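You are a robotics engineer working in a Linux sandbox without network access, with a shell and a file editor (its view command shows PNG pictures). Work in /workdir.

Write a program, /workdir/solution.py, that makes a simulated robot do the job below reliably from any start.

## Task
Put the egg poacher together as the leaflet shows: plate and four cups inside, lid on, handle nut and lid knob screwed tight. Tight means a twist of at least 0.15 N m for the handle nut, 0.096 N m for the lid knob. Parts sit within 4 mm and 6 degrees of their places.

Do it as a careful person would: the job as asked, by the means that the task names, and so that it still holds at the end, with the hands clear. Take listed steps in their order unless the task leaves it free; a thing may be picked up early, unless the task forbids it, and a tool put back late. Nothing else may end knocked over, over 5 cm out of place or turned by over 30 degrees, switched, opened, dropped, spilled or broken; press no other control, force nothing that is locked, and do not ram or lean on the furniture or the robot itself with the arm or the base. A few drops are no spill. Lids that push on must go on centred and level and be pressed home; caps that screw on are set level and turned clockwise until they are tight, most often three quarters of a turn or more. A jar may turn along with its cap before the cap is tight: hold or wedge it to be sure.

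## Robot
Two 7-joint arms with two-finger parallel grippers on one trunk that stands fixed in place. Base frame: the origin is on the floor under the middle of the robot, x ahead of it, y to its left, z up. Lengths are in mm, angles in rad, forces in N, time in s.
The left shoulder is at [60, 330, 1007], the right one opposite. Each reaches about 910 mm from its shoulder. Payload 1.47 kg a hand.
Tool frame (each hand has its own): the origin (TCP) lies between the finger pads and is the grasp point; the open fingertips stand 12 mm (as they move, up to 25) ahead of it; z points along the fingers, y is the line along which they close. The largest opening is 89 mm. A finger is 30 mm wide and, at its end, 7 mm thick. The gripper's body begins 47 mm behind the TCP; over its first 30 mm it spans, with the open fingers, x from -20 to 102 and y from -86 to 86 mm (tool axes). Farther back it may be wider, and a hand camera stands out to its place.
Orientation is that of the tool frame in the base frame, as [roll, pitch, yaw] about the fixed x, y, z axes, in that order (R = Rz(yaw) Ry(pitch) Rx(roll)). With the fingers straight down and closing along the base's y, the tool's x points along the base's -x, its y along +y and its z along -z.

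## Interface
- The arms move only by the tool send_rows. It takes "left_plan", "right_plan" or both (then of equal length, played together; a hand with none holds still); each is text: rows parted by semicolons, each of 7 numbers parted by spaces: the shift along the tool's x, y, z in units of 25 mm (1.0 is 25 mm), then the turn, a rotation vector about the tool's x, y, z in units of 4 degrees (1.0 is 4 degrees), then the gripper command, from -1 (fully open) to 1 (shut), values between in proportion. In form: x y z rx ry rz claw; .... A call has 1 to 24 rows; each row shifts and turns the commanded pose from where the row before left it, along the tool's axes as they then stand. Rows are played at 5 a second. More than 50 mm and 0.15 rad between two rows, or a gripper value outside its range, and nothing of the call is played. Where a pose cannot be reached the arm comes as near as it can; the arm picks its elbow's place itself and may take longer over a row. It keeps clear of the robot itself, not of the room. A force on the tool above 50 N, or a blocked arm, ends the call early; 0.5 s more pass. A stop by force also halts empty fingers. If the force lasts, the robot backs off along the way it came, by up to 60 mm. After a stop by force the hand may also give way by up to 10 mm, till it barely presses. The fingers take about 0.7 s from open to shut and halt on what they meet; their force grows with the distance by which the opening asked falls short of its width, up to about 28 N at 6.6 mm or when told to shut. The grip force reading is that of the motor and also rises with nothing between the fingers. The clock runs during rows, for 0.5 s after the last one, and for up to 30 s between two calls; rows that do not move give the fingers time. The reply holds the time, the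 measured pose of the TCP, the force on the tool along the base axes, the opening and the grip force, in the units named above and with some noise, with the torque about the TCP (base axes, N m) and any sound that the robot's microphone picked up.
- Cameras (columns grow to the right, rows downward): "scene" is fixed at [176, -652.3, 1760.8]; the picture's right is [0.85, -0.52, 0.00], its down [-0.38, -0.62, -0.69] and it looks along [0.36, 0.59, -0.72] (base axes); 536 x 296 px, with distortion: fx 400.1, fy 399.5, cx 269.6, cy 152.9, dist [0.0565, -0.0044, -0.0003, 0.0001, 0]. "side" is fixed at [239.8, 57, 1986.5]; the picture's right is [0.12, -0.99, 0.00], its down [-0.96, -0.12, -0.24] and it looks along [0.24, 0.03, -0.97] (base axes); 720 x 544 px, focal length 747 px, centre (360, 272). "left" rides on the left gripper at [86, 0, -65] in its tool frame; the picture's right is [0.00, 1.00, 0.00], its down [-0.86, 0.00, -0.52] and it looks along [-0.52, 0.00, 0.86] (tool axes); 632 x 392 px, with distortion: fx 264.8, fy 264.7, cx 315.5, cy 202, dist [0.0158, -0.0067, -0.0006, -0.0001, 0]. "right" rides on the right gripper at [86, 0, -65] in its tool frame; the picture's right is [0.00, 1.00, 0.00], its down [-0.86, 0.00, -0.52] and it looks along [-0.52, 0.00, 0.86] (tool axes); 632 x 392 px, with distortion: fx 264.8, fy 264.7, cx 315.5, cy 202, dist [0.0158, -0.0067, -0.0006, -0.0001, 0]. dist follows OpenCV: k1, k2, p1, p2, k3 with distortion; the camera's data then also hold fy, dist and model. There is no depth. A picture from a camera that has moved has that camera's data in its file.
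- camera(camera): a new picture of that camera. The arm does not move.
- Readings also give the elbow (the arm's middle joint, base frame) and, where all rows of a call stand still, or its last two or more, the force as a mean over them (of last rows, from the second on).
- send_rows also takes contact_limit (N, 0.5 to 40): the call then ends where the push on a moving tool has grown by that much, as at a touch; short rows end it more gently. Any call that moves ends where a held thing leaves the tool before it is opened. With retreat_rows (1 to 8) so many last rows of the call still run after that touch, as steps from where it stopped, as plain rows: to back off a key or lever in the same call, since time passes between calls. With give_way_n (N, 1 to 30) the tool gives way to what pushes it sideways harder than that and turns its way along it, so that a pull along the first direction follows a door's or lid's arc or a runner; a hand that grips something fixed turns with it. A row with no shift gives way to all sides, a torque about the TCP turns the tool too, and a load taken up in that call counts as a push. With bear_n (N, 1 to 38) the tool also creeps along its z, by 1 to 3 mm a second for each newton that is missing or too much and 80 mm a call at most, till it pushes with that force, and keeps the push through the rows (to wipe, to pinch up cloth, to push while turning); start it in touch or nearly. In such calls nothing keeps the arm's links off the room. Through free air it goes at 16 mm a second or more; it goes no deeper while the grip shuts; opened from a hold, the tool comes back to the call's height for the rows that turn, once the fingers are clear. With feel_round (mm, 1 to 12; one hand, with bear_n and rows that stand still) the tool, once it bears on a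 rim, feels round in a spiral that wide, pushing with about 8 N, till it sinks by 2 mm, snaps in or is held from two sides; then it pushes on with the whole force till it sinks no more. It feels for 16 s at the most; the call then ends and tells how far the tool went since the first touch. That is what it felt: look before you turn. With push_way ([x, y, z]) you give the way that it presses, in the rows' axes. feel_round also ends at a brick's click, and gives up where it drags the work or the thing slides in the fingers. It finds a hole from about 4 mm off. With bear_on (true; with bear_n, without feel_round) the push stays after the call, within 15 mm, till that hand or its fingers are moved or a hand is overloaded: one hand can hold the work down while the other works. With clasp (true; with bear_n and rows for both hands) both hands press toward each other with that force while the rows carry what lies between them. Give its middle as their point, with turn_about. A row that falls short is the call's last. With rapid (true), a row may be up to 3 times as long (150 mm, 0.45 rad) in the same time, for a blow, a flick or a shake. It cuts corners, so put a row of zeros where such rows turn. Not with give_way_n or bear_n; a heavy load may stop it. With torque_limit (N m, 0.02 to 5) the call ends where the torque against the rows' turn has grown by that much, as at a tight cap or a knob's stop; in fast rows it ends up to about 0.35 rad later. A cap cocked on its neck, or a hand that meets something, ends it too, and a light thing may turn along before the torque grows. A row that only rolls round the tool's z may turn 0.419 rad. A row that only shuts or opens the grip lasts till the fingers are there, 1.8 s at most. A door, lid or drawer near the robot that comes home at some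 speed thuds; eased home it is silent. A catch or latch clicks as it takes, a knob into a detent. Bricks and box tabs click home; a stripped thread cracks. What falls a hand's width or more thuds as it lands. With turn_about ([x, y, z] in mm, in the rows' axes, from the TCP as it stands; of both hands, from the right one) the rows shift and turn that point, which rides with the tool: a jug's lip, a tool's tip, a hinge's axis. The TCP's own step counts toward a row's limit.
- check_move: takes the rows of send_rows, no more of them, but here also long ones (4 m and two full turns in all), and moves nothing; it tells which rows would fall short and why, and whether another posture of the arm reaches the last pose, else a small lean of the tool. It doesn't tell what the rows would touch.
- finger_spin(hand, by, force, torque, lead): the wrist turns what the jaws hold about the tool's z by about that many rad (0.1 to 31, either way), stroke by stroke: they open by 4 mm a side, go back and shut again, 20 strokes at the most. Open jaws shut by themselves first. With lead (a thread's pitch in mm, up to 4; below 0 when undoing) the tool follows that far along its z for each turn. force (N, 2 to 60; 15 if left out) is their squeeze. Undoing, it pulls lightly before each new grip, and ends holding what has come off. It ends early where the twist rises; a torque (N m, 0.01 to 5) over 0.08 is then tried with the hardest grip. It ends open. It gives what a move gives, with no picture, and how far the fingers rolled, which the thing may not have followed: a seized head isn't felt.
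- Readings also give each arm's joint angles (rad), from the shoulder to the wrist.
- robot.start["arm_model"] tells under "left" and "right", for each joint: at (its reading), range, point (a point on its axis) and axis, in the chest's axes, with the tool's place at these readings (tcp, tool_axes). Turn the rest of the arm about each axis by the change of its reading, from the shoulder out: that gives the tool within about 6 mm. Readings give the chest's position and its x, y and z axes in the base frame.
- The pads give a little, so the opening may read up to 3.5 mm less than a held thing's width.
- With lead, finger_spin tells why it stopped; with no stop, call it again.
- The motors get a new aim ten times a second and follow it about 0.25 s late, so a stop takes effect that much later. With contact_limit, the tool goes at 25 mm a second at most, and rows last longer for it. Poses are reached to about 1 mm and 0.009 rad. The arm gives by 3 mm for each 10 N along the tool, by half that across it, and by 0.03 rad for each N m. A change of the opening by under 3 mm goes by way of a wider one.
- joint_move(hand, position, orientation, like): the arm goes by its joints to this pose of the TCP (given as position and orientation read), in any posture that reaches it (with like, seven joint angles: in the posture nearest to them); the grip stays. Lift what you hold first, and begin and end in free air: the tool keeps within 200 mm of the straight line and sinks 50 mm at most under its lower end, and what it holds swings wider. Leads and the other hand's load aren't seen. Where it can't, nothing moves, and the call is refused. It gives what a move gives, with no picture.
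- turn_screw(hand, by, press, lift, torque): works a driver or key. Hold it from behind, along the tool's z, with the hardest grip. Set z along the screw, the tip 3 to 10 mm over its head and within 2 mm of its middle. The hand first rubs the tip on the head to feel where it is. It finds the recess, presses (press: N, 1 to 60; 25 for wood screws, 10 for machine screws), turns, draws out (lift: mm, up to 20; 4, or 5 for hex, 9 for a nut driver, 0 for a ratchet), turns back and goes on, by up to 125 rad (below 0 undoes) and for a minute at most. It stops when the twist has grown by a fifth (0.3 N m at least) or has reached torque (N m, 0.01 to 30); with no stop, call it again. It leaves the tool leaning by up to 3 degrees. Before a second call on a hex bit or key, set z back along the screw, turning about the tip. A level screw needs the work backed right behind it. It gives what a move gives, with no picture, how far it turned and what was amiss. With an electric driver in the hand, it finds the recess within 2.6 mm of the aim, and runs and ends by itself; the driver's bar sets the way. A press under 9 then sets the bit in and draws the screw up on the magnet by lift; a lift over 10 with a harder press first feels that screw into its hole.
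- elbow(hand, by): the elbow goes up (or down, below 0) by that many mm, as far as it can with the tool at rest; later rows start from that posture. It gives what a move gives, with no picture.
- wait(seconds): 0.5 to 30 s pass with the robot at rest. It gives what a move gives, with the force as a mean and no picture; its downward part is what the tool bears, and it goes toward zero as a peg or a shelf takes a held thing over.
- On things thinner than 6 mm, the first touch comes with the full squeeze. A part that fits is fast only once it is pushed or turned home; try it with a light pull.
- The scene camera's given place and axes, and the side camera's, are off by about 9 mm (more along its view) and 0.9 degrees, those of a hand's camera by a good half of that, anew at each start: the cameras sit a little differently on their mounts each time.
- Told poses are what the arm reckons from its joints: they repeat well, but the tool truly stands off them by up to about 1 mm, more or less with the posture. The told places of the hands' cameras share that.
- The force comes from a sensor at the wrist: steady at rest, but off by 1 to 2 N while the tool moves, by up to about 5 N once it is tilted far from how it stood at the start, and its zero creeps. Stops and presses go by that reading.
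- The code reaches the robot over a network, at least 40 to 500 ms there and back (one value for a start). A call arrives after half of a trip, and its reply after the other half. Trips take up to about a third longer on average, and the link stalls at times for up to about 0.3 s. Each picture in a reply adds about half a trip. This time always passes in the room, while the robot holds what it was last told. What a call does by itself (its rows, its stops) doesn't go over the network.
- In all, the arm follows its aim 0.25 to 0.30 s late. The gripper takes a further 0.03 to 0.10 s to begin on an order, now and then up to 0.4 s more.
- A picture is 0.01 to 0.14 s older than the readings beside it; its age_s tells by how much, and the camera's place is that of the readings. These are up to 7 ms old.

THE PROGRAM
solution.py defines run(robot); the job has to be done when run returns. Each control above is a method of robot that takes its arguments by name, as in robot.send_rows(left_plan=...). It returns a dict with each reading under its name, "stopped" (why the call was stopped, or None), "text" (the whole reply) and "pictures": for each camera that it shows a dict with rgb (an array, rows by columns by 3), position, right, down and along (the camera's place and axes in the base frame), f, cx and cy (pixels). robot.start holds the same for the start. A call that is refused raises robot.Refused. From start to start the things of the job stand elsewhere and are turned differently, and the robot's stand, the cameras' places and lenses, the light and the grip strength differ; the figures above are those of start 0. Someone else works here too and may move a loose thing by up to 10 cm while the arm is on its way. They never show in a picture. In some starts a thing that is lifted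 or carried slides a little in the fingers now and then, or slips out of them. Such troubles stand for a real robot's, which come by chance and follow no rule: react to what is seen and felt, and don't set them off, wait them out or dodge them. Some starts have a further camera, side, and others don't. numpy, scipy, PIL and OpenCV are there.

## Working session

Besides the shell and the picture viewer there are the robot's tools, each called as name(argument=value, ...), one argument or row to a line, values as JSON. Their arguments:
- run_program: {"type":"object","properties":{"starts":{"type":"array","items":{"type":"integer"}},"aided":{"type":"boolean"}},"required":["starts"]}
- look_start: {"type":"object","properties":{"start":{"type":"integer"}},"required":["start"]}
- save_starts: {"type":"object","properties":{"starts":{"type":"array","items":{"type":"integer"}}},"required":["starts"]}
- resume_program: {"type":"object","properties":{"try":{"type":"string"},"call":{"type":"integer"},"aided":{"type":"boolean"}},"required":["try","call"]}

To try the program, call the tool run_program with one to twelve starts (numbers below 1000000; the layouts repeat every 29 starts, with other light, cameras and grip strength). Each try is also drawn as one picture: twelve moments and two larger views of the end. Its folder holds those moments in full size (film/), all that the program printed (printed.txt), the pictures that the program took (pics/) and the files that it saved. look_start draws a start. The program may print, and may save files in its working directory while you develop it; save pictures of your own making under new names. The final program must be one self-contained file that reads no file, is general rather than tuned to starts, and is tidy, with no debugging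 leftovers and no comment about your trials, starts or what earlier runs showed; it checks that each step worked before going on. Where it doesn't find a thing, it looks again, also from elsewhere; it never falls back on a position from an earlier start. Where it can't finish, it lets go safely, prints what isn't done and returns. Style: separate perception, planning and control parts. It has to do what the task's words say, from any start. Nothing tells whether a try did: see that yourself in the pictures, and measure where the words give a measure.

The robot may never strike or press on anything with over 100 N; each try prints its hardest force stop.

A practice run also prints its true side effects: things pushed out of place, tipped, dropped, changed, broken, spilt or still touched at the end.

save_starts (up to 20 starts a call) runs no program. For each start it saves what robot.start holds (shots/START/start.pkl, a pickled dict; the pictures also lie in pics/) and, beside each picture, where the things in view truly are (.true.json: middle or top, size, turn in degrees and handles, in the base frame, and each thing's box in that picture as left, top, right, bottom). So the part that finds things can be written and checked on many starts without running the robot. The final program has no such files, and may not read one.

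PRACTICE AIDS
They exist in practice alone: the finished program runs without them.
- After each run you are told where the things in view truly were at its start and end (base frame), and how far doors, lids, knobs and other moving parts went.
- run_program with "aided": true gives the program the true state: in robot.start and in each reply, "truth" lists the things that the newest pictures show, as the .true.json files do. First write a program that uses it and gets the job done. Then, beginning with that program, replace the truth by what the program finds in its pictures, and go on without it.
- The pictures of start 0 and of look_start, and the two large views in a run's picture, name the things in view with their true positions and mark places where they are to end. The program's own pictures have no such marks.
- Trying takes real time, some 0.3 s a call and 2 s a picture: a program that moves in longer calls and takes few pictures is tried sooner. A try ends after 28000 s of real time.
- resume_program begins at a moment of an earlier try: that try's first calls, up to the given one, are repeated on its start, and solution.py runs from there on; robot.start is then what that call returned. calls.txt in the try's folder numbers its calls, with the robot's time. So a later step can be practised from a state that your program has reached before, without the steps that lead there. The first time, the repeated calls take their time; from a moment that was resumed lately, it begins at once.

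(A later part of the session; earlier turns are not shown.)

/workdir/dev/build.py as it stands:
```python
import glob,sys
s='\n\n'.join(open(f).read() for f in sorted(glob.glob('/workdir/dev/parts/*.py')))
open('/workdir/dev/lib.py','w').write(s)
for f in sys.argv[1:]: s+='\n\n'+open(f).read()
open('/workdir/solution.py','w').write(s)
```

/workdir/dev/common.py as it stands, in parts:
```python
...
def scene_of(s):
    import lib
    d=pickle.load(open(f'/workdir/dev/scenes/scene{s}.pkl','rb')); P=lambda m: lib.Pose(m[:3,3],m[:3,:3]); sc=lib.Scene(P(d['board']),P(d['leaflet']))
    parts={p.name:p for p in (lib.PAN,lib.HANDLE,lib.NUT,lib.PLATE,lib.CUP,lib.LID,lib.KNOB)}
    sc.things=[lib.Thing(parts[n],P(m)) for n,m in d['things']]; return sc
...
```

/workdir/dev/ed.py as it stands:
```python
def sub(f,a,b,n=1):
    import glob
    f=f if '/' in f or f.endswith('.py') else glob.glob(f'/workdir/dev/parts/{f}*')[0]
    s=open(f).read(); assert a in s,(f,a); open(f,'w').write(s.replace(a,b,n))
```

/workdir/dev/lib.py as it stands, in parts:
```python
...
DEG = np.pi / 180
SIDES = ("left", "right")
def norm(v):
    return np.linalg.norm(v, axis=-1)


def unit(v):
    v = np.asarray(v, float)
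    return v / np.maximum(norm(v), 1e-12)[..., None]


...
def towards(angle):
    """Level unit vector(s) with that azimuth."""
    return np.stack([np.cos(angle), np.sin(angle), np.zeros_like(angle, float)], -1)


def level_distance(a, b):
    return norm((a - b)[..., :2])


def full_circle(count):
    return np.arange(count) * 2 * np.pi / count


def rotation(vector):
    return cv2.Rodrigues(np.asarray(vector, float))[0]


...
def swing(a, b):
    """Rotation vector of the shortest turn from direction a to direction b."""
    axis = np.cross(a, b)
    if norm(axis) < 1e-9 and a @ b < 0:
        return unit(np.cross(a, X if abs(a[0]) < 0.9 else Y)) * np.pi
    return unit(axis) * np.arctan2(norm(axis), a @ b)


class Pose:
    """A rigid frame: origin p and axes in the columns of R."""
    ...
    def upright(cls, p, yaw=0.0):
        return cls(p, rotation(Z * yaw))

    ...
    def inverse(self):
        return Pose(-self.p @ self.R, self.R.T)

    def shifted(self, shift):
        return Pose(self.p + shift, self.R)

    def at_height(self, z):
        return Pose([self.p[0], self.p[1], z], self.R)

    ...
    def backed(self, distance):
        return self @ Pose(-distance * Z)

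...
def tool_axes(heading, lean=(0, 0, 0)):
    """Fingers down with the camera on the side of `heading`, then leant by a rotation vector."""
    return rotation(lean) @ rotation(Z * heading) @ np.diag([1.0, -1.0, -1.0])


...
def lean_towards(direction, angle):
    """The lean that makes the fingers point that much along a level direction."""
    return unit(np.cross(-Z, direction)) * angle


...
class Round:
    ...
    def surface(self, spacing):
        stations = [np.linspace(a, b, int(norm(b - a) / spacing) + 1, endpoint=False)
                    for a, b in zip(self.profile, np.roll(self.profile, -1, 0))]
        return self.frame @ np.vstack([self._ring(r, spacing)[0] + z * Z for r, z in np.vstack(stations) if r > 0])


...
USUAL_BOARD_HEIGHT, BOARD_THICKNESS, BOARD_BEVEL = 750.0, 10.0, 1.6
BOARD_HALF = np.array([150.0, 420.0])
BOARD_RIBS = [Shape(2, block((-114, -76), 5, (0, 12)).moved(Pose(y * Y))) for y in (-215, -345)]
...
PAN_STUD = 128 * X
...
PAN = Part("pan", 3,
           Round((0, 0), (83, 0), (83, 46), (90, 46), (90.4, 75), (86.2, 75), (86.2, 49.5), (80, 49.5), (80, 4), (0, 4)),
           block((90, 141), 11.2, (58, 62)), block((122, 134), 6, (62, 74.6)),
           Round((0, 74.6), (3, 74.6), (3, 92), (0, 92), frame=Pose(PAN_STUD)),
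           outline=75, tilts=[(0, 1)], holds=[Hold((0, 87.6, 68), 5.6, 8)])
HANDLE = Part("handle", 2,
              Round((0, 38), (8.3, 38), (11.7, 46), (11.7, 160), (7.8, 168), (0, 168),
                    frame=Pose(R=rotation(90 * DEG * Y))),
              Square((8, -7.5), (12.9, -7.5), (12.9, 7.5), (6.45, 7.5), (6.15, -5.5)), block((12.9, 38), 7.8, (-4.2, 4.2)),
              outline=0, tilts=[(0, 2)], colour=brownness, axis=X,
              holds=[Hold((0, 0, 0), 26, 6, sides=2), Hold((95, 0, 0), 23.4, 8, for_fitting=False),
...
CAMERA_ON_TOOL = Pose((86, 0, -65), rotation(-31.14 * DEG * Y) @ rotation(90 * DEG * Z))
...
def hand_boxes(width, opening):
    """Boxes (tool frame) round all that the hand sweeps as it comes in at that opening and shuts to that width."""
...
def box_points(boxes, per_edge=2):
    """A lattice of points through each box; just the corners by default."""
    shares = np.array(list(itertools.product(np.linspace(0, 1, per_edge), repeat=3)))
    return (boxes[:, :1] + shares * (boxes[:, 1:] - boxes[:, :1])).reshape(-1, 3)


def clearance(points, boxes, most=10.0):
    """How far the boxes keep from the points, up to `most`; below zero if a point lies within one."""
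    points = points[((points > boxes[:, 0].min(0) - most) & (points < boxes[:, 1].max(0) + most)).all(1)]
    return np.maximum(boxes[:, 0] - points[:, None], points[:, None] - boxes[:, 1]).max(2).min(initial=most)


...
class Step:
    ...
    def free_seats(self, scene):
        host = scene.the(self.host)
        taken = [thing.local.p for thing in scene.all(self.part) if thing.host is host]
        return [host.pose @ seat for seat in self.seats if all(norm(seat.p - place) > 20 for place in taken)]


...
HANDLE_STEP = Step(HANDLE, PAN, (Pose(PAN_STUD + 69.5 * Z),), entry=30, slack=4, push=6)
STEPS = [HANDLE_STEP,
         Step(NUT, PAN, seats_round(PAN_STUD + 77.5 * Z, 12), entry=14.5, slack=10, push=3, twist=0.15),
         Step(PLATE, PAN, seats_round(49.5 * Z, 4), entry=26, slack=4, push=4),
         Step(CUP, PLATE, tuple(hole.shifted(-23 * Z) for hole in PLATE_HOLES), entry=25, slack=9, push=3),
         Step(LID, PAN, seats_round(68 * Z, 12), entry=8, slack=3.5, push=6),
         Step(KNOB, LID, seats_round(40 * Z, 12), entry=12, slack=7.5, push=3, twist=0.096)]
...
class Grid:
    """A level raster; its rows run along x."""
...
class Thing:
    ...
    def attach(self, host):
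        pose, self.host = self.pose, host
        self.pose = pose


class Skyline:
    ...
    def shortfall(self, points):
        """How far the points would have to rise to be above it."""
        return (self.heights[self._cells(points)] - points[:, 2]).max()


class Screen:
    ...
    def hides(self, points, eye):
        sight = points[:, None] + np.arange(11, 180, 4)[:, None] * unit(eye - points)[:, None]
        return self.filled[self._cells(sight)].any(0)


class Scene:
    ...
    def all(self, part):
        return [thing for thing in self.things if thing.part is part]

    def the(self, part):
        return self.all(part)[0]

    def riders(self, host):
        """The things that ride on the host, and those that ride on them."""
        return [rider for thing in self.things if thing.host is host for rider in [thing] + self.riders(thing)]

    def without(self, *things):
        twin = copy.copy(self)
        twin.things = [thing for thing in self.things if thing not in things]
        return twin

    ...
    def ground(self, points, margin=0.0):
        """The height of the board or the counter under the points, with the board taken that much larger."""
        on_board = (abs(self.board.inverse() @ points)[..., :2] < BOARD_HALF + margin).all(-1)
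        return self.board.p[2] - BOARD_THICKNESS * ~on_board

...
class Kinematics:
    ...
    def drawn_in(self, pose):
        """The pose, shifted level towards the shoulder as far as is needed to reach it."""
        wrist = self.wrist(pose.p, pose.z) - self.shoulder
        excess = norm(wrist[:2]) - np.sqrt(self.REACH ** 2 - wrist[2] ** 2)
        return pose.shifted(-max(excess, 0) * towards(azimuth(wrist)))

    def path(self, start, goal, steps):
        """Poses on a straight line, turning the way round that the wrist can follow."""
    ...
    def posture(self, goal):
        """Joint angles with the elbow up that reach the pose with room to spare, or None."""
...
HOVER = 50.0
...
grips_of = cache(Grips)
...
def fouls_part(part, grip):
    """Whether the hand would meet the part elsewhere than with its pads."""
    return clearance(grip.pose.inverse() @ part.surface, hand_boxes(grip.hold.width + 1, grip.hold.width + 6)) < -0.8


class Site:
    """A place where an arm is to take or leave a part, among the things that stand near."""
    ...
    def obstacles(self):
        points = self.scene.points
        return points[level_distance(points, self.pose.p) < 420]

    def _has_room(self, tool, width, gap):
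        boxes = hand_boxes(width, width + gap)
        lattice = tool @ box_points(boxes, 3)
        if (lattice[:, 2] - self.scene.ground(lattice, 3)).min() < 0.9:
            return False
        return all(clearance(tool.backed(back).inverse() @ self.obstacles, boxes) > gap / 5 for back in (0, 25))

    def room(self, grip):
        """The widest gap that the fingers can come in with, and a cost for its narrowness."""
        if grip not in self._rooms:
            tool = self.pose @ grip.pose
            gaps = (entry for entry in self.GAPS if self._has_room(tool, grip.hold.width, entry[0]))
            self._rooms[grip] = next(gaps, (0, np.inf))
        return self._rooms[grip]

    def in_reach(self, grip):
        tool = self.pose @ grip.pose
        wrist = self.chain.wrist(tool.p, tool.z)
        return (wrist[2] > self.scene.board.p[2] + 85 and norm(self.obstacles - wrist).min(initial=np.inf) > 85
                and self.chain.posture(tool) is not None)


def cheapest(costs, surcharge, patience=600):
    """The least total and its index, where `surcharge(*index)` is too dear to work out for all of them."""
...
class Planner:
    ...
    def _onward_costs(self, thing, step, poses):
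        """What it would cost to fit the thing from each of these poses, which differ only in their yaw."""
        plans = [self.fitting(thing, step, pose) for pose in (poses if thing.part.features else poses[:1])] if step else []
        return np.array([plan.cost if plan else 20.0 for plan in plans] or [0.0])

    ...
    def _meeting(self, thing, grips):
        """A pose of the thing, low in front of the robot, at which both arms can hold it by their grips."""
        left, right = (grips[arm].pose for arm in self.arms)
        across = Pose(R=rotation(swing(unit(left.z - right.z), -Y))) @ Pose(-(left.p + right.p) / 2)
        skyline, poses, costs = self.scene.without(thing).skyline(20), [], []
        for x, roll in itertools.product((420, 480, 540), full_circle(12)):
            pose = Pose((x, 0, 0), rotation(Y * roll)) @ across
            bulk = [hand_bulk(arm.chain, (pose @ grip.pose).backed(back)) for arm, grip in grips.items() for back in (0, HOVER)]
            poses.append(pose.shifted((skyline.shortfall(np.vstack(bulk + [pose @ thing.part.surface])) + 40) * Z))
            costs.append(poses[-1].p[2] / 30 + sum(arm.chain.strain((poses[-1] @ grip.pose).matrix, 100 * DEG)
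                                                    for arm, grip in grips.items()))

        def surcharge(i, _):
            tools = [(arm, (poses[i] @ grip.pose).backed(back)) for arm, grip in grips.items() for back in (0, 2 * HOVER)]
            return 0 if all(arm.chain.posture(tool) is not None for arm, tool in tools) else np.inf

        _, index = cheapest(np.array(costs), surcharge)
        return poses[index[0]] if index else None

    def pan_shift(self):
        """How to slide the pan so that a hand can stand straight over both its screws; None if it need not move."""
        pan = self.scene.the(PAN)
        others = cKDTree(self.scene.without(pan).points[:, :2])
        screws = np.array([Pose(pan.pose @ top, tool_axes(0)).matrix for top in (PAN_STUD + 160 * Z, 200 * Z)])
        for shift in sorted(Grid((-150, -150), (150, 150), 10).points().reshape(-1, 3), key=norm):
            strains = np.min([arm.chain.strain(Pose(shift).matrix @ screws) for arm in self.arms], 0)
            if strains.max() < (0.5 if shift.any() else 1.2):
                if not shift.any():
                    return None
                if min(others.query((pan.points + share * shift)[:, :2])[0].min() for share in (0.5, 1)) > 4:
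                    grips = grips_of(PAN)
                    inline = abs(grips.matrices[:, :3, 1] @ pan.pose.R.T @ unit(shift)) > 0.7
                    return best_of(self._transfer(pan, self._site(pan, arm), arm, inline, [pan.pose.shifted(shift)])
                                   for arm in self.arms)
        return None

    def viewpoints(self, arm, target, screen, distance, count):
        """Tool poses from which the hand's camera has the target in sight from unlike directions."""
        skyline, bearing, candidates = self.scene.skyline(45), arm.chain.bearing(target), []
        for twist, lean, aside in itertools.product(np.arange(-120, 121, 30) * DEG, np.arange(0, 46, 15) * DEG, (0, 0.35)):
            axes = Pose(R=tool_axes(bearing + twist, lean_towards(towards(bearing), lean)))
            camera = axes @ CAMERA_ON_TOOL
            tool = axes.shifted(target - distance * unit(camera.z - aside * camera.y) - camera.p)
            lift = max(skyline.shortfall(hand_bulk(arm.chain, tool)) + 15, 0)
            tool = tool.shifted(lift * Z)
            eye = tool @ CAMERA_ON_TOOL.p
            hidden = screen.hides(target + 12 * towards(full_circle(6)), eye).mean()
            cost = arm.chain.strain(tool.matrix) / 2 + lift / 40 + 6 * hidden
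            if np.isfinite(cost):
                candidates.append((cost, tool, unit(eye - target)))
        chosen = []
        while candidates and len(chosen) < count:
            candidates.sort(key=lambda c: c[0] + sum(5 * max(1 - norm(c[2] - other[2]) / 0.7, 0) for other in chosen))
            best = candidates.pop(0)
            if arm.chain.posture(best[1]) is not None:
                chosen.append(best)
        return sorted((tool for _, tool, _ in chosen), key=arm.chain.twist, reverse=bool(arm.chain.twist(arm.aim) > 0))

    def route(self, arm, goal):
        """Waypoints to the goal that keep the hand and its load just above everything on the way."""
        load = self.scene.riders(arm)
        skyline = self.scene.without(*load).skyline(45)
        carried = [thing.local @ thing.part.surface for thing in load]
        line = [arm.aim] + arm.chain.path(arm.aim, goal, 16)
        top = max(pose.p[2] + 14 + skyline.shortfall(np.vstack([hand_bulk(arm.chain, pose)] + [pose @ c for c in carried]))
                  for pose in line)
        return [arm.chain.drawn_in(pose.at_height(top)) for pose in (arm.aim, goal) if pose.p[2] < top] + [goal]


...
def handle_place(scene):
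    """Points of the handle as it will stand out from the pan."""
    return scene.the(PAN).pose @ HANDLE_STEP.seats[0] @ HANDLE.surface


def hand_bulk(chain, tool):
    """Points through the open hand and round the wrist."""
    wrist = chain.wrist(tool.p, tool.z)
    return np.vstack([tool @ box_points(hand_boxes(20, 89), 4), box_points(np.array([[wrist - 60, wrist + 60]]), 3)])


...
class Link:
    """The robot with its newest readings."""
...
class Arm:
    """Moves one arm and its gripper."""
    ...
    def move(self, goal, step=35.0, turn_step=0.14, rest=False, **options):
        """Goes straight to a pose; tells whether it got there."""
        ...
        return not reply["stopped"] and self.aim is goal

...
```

```bash
cd /workdir/dev; export OMP_NUM_THREADS=1 OPENBLAS_NUM_THREADS=1; python3 - <<'E'
from ed import sub
s=open('parts/06_hand.py').read(); a=s.index('def clearance')
open('parts/06_hand.py','w').write(s[:a]+'''def any_within(points, boxes, margin):
    low, high = boxes[:, 0] - margin, boxes[:, 1] + margin
    points = points[((points > low.min(0)) & (points < high.max(0))).all(1)]
    return any(((points > a) & (points < b)).all(1).any() for a, b in zip(low, high))
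''')
sub('06','''    shares = np.array(list(itertools.product(np.linspace(0, 1, per_edge), repeat=3)))''','''    shares = np.indices((per_edge,) * 3).reshape(3, -1).T / (per_edge - 1)''')
sub('22','''clearance(grip.pose.inverse() @ part.surface, hand_boxes(grip.hold.width + 1, grip.hold.width + 6)) < -0.8''','''any_within(grip.pose.inverse() @ part.surface, hand_boxes(grip.hold.width + 1, grip.hold.width + 6), -0.8)''')
sub('22','''        return all(clearance(tool.backed(back).inverse() @ self.obstacles, boxes) > gap / 5 for back in (0, 25))''','''        return not any_within(tool.inverse() @ self.obstacles, boxes - [HOVER * Z, 0 * Z], (gap / 5, gap / 5, 0.9))''')
sub('22','''        return points[level_distance(points, self.pose.p) < 420]''','''        distance = level_distance(points, self.pose.p)
        return points[(distance < 450) & (points[:, 2] > self.pose.p[2] - 10 + (distance - 300).clip(0) / 4)]''')
E
cat > parts/24_plan.py <<'E'
@dataclass
class Transfer:
    """An arm takes a thing by a grip, with the fingers `gap` wider than it, to bring it to a goal."""

    arm: "Arm"
    grip: Grip
    gap: float
    goal: Pose
    cost: float


def best_of(plans):
    return min(filter(None, plans), key=lambda plan: plan.cost, default=None)


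def nearest_arm(arms, point):
    return min(arms, key=lambda arm: level_distance(point, arm.chain.shoulder))


def handle_place(scene):
    """Points of the handle as it will stand out from the pan."""
    return scene.the(PAN).pose @ HANDLE_STEP.seats[0] @ HANDLE.surface


def hand_bulk(chain, tool):
    """Points through the open hand and round the wrist."""
    wrist = chain.wrist(tool.p, tool.z)
    return np.vstack([tool @ box_points(hand_boxes(20, 89), 4), box_points(np.array([[wrist - 60, wrist + 60]]), 3)])


def hands_clash(first, second):
    boxes = [hand_boxes(grip.hold.width, grip.hold.width + 16) for grip in (first, second)]
    between = first.pose.inverse() @ second.pose
    return (any_within(between @ box_points(boxes[1], 5), boxes[0], 3.5)
            or any_within(between.inverse() @ box_points(boxes[0], 5), boxes[1], 3.5))


class TransferPlanner:
    """Plans how to move one thing on towards the seats of a step, in the scene as it is now."""

    def __init__(self, scene, arms, thing, step=None):
        self.scene, self.arms, self.step = scene.without(thing), arms, step
        self.part, self.pose, self.middle, self.grips = thing.part, thing.pose, thing.middle, grips_of(thing.part)
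        self.seats = step.free_seats(scene) if step else []
        self.site = cache(lambda arm, pose, rise=0: Site(self.scene, arm.chain, pose.shifted(rise * Z)))

    def _transfer(self, arm, pose, allowed, goals, goal_costs=0.0, rises=(0, 20)):
        """The best grip, of those allowed, by which the arm gets the thing from that pose to one of the goals."""
        grips, start = self.grips, self.site(arm, pose)
        usable = np.flatnonzero(allowed & (grips.tilts < 65 * DEG))
        taking = (grips.costs + grips.tilts)[usable] + arm.chain.strain(pose.matrix @ grips.matrices[usable])
        leaving = np.max([[arm.chain.strain(goal.shifted(rise * Z).matrix @ grips.matrices[usable]) for goal in goals]
                          for rise in rises], 0)

        def surcharge(row, column, budget):
            grip, end = grips.all[usable[row]], self.site(arm, goals[column], rises[0])
            if np.isinf(end.room(grip)[1]) or fouls_part(self.part, grip):
                return np.inf
            cost = start.room(grip)[1] + end.room(grip)[1] / 4
            return cost if cost < budget and end.in_reach(grip) and start.in_reach(grip) else np.inf

        cost, index = cheapest(taking[:, None] + leaving.T + goal_costs, surcharge, 600 * len(goals))
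        if index is None:
            return None
        grip = grips.all[usable[index[0]]]
        return Transfer(arm, grip, start.room(grip)[0], goals[index[1]], cost)

    def fitting(self, pose=None):
        """How to take the thing, from where it lies or from that pose, straight to a seat."""
        allowed = self.grips.for_fitting & (self.grips.coaxial if self.step.twist else self.grips.tilts < 25 * DEG)
        return best_of(self._transfer(arm, pose or self.pose, allowed, self.seats, rises=(self.step.slack / 2, self.step.hover))
                       for arm in self.arms)

    def _parking_places(self, arm):
        """For one free spot after another, the handiest first: poses in which the thing stands level there."""
        near, radius = self.seats[0].p if self.seats else self.middle, self.part.box[1, 1]
        taken = cKDTree(np.vstack([self.scene.points, handle_place(self.scene)])[:, :2])
        spots = Grid((320, -520), (740, 520), 20).points().reshape(-1, 3)
        spots[:, 2] = self.scene.ground(spots)
        stretches = [level_distance(spots, user.chain.shoulder) for user in (arm, nearest_arm(self.arms, near))]
        costs = ((level_distance(spots, self.middle) + level_distance(spots, near)) / 500
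                 + np.maximum(70 + radius - taken.query(spots[:, :2])[0], 0) / 30
                 + sum((np.maximum(abs(stretch - 510) - 70, 0) / 60) ** 2 for stretch in stretches))
        costs[self.scene.ground(spots, radius + 20) != self.scene.ground(spots, -radius)] = np.inf

        def has_room(points):
            return (points[:, 0].min() > COUNTER_FRONT and taken.query(points[:, :2])[0].min() > 20
                    and np.ptp([self.scene.ground(points, margin) for margin in (0, 10)]) == 0)

        while np.isfinite(costs.min()):
            spot = spots[costs.argmin()]
            poses = [Pose.upright(spot, yaw) @ Pose(-self.part.middle * [1, 1, 0] - self.part.box[0, 2] * Z)
                     for yaw in full_circle(12)]
            poses = [pose for pose in poses if has_room(pose @ self.part.surface[::5])]
            costs[level_distance(spots, spot) < (70 if poses else 25)] = np.inf
            if poses:
                yield poses

    def _onward_costs(self, poses):
        """What it would cost to fit the thing from each of these poses, which differ only in their yaw."""
        plans = [self.fitting(pose) for pose in (poses if self.part.features else poses[:1]) if self.step]
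        return np.array([plan.cost if plan else DEAD_END for plan in plans] or [0.0])

    def parking(self):
        """How to stand the thing upright on a free spot from which it is then easy to fit."""
        plans = []
        for arm in self.arms:
            for goals in itertools.islice(self._parking_places(arm), 3):
                if self._transfer(arm, self.pose, True, goals):
                    plans.append(self._transfer(arm, self.pose, True, goals, self._onward_costs(goals)))
                    if plans[-1] and plans[-1].cost < DEAD_END:
                        break
        return best_of(plans)

    def putting_down(self, arm, grip):
        """Where the arm, which holds the thing by that grip, can stand it."""
        for goals in itertools.islice(self._parking_places(arm), 12):
            sites = [self.site(arm, goal) for goal in goals]
            costs = np.array([arm.chain.strain((site.pose @ grip.pose).matrix) + site.room(grip)[1] for site in sites])
            if np.isfinite(costs.min()):
                _, index = cheapest(costs + self._onward_costs(goals), lambda i, _: 0 if sites[i].in_reach(grip) else np.inf)
                if index:
                    return goals[index[0]]
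        return None

    def handover(self):
        """Two transfers that meet in the air, after which the second arm holds the thing from its top."""
        grips, giver = self.grips, nearest_arm(self.arms, self.middle)
        taker, start = next(arm for arm in self.arms if arm is not giver), self.site(giver, self.pose)
        taking = grips.costs + giver.chain.strain(self.pose.matrix @ grips.matrices)
        firsts, seconds = np.flatnonzero(np.isfinite(taking)), np.flatnonzero(grips.coaxial & (grips.costs == 0))
        lever = np.array([norm(grip.hold.centre - self.part.middle) / 100 for grip in grips.all])

        def surcharge(row, column, budget):
            first, second = grips.all[firsts[row]], grips.all[seconds[column]]
            if start.room(first)[1] >= budget or fouls_part(self.part, first) or hands_clash(first, second):
                return np.inf
            return start.room(first)[1] if start.in_reach(first) and self._meeting({giver: first, taker: second}) else np.inf

        cost, index = cheapest((taking + lever)[firsts, None] + lever[seconds], surcharge, 4000)
        if index is None:
            return None
        first, second = grips.all[firsts[index[0]]], grips.all[seconds[index[1]]]
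        meeting = self._meeting({giver: first, taker: second})
        return Transfer(giver, first, start.room(first)[0], meeting, cost), Transfer(taker, second, 16, meeting, cost)

    def _meeting(self, grips):
        """A pose of the thing, low in front of the robot, at which both arms can hold it by their grips."""
        left, right = (grips[arm].pose for arm in self.arms)
        across = Pose(R=rotation(swing(unit(left.z - right.z), -Y))) @ Pose(-(left.p + right.p) / 2)
        skyline, poses = self.scene.skyline(20), []

        def tools(pose, *backs):
            return [(arm.chain, (pose @ grip.pose).backed(back)) for arm, grip in grips.items() for back in backs]

        for x, roll in itertools.product((420, 480, 540), full_circle(12)):
            pose = Pose((x, 0, 0), rotation(Y * roll)) @ across
            bulk = [hand_bulk(*tool) for tool in tools(pose, 0, HOVER)] + [pose @ self.part.surface]
            poses.append(pose.shifted((skyline.shortfall(np.vstack(bulk)) + 45) * Z))
        costs = [pose.p[2] / 30 + sum(chain.strain(tool.matrix, 100 * DEG) for chain, tool in tools(pose, 0)) for pose in poses]

        def surcharge(i, _):
            return 0 if all(chain.posture(tool) is not None for chain, tool in tools(poses[i], 0, 2 * HOVER)) else np.inf

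        _, index = cheapest(np.array(costs), surcharge)
        return poses[index[0]] if index else None

    def sliding(self):
        """How to slide the pan so that a hand can stand straight over both its screws; None if it need not move."""
        others = cKDTree(self.scene.points[:, :2])
        screws = np.array([Pose(self.pose @ top, tool_axes(0)).matrix for top in (PAN_STUD + 160 * Z, 200 * Z)])
        for shift in sorted(Grid((-150, -150), (150, 150), 10).points().reshape(-1, 3), key=norm):
            strain = np.min([arm.chain.strain(Pose(shift).matrix @ screws) for arm in self.arms], 0).max()
            if strain < 1.2 and not shift.any():
                return None
            swept = np.vstack([self.pose.shifted(share * shift) @ PAN.surface for share in (0.5, 1)])
            if strain < 0.5 and others.query(swept[:, :2])[0].min() > 4:
                in_line = abs(self.grips.matrices[:, :3, 1] @ self.pose.R.T @ unit(shift)) > 0.7
                return best_of(self._transfer(arm, self.pose, in_line, [self.pose.shifted(shift)]) for arm in self.arms)
        return None


def viewpoints(scene, arm, target, screen, distance, count):
    """Tool poses from which the hand's camera has the target in sight from unlike directions."""
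    skyline, bearing, candidates, chosen = scene.skyline(45), arm.chain.bearing(target), [], []
    for twist, lean, aside in itertools.product(np.arange(-120, 121, 30) * DEG, np.arange(0, 46, 15) * DEG, (0, 0.3)):
        axes = Pose(R=tool_axes(bearing + twist, lean_towards(towards(bearing), lean)))
        camera = axes @ CAMERA_ON_TOOL
        tool = axes.shifted(target - distance * unit(camera.z - aside * camera.y) - camera.p)
        lift = max(skyline.shortfall(hand_bulk(arm.chain, tool)) + 15, 0)
        tool = tool.shifted(lift * Z)
        eye = tool @ CAMERA_ON_TOOL.p
        hidden = screen.hides(target + 12 * towards(full_circle(6)), eye).mean()
        cost = arm.chain.strain(tool.matrix) / 2 + lift / 40 + aside + 6 * hidden
        if np.isfinite(cost):
            candidates.append((cost, tool, unit(eye - target)))
    while candidates and len(chosen) < count:
        candidates.sort(key=lambda c: c[0] + sum(5 * max(1 - norm(c[2] - other[2]) / 0.8, 0) for other in chosen))
        best = candidates.pop(0)
        if arm.chain.posture(best[1]) is not None:
            chosen.append(best)
    return sorted((tool for _, tool, _ in chosen), key=arm.chain.twist, reverse=bool(arm.chain.twist(arm.aim) > 0))


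def route(scene, arm, goal):
    """Waypoints to the goal that keep the hand and its load just above everything on the way."""
    load = scene.riders(arm)
    skyline = scene.without(*[thing for thing in scene.things if isinstance(thing.host, Arm)]).skyline(45)
    top = -np.inf
    for pose in [arm.aim] + arm.chain.path(arm.aim, goal, 16):
        bulk = [hand_bulk(arm.chain, pose)] + [pose @ thing.local @ thing.part.surface for thing in load]
        top = max(top, pose.p[2] + skyline.shortfall(np.vstack(bulk)) + 14)
    return [arm.chain.drawn_in(pose.at_height(top)) for pose in (arm.aim, goal) if pose.p[2] < top - 3] + [goal]
E
cat > t_plan.py <<'E'
import sys,time
from lib import *; from common import *
class R: pass
def desc(p,th):
    if not p: return None
    g=p.grip; a=p.arm; t0,t1=th.pose@g.pose,p.goal@g.pose; L=lambda t: f'{np.degrees(np.arccos(-t.z[2].clip(-1,1))):.0f}/{a.chain.twist(t)/DEG:.0f}'
    i=grips_of(th.part).all.index(g)
    return f'{a.side[0]} c{p.cost:.1f} gap{p.gap} h{th.part.holds.index(g.hold)} v{grips_of(th.part).costs[i]:.0f} {L(t0)}>{L(t1)} {p.goal.p.round()}'
for s in map(int,sys.argv[1:]):
    r=R(); r.start=load(s); link=Link(r); arms=[Arm(link,x) for x in SIDES]; sc=scene_of(s); P=lambda: TransferPlanner(sc,arms,th,step); print('== start',s)
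    t0=time.time(); p=TransferPlanner(sc,arms,sc.the(PAN)).sliding()
    if p: print('  pan',desc(p,sc.the(PAN)),'%.1fs'%(time.time()-t0)); sc.the(PAN).pose=p.goal
    for step in STEPS:
        for th in sc.all(step.part):
            t0=time.time(); p=P().fitting(); o=''
            if not p:
                q=P().parking()
                if q: o='park '+desc(q,th); th.pose=q.goal
                else:
                    h=P().handover()
                    if h: o='hand '+desc(h[0],th); th.pose=h[0].goal; h[1].goal=P().putting_down(h[1].arm,h[1].grip); o+=' | '+desc(h[1],th); th.pose=h[1].goal
                p=P().fitting()
            if o or not p or p.cost>1.5 or time.time()-t0>3: print('  ',th.part.name,o,'fit',desc(p,th),'%.1fs'%(time.time()-t0),flush=True)
            th.pose=p.goal if p else step.free_seats(sc)[0]; th.attach(sc.the(step.host))
E
sed -i 's/^BOARD_HALF = /COUNTER_FRONT = 250.0\nBOARD_HALF = /' parts/05_models.py
python3 build.py; (python3 t_plan.py 1 2 3 4 18 > /tmp/a.txt 2>&1 &  python3 t_plan.py 19 20 25 26 28 > /tmp/b.txt 2>&1; wait); cat /tmp/a.txt /tmp/b.txt
```

```text
== start 1
  pan l c0.1 gap20 h0 v0 0/60>0/61 [676. 106. 750.] 0.7s
   handle hand r c2.9 gap20 h1 v2 6/-70>77/-63 [517.   2. 833.] | l c2.9 gap16 h2 v0 77/65>0/-23 [499. -67. 752.] fit r c0.4 gap20 h0 v0 0/-91>0/63 [675. -22. 819.] 1.8s
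Traceback (most recent call last):
  File "/workdir/dev/t_plan.py", line 17, in <module>
    q=P().parking()
  File "/workdir/dev/lib.py", line 1256, in parking
    if plans[-1] and plans[-1].cost < DEAD_END:
                                      ^^^^^^^^
NameError: name 'DEAD_END' is not defined
== start 19
   handle hand r c0.8 gap20 h1 v0 2/55>69/-68 [467.   0. 876.] | l c0.8 gap16 h2 v0 69/-111>0/-41 [400.  78. 752.] fit l c0.1 gap20 h0 v0 0/-53>0/-54 [594. -71. 819.] 3.4s
   cup  fit r c6.3 gap6 h0 v3 10/94>10/-62 [630.  22. 776.] 9.4s
   cup  fit r c2.4 gap20 h0 v0 5/-84>5/9 [560.  23. 776.] 0.4s
Traceback (most recent call last):
  File "/workdir/dev/t_plan.py", line 17, in <module>
    q=P().parking()
  File "/workdir/dev/lib.py", line 1256, in parking
    if plans[-1] and plans[-1].cost < DEAD_END:
                                      ^^^^^^^^
NameError: name 'DEAD_END' is not defined
```

```bash
cd /workdir/dev; export OMP_NUM_THREADS=1 OPENBLAS_NUM_THREADS=1; cat exp/e6.py | head -30; grep -h "contact_limit\|finger_spin\|torque_limit" ../runs/01[234]_start3/log.txt | cut -c1-420 | awk 'NR%4==1' | head -12
```

```text
def run(robot):
    link,A,K=restore(robot,'/workdir/runs/013_start3/s8.pkl'); T=K['T']; a=A['right']; b=A['left']
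    b.move(b.aim.shifted(-4*Z)); b.set_opening(0)
    def rel():
        shot(b,'x'); y={t['name']:t['yaw'] for t in link.readings['truth']}; return y['lid knob']-y['poacher lid'],y['poacher lid']
    for press in (10,25):
        b.play([b.aim]*8,bear_n=press); log('press',press,b.force,b.torque,rel())
        for k in range(16):
            g=b.aim.turned(-4*DEG*Z); b.play([g]*8,bear_n=press); log(k,'%.1f'%(b.pose.yaw/DEG),b.force,b.torque,rel())
            if b.torque[2]>.2: break
        for k in range(5):
            g=b.aim.turned(8*DEG*Z); b.play([g]*8,bear_n=press); log('back','%.1f'%(b.pose.yaw/DEG),b.force,b.torque,rel())
    b.play([b.aim]*8,bear_n=12)
    for k in range(3):
        r=b.play([b.aim.turned(-2*DEG*Z*(i+1)) for i in range(24)],bear_n=12,torque_limit=.15); log('tl','%.1f'%(b.pose.yaw/DEG),b.force,b.torque,rel(),r['stopped'])
        if r['stopped']: break
    log([k for k in r],r['text'][-900:])
    b.set_opening(55); home(b)
    c=np.array([480,0,1020.])
    for ha,hb in ((90,-90),(0,-90),(0,0)):
        P=Pose(c-Y*25,tool_axes(ha*DEG,lean_towards(Y,90*DEG))); Q=Pose(c+Y*125,tool_axes(hb*DEG,lean_towards(-Y,90*DEG)))
        a.asked_opening=22; b.asked_opening=50
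        log(a.chain.posture(P),b.chain.posture(Q)); log(b.move(Q),a.move(P),a.angles,b.angles)
        r=link.call('check_move',left_plan=b._rows([b.aim@Pose(Z*(50+4*i)) for i in range(20)])); log(r['text'][:300])
    107 send_rows {'contact_limit': 3} -> stopped in row 8 (right hand): the force on the tool changed by as much as was asked; the commanded pose now lies on the row's line, as far along as the tool got | time: 166.8 / right joints allow a turn about the tool's z of: [2.443, -4.887] / stopped in row 8 (right hand): the force on the tool changed by as much as was asked; the commanded pose now lies on the row's line, 
    149 finger_spin {'hand': 'right', 'by': 12.0, 'lead': 1.0, 'torque': 0.25} -> the twist at the wrist rose to the torque asked for | time: 358.2 / fingers rolled: 2.67 / strokes: 3 / stopped: the twist at the wrist rose to the torque asked for
    279 send_rows {'contact_limit': 3} -> stopped in row 17 (right hand): the force on the tool changed by as much as was asked; the commanded pose now lies on the row's line, as far along as the tool got | time: 539.8 / right joints allow a turn about the tool's z of: [3.84, -3.316] / stopped in row 17 (right hand): the force on the tool changed by as much as was asked; the commanded pose now lies on the row's line,
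    348 finger_spin {'hand': 'left', 'by': 20.0, 'lead': 1.0, 'torque': 0.15} -> None | time: 753.1 / fingers rolled: 16.057 / strokes: 6
```

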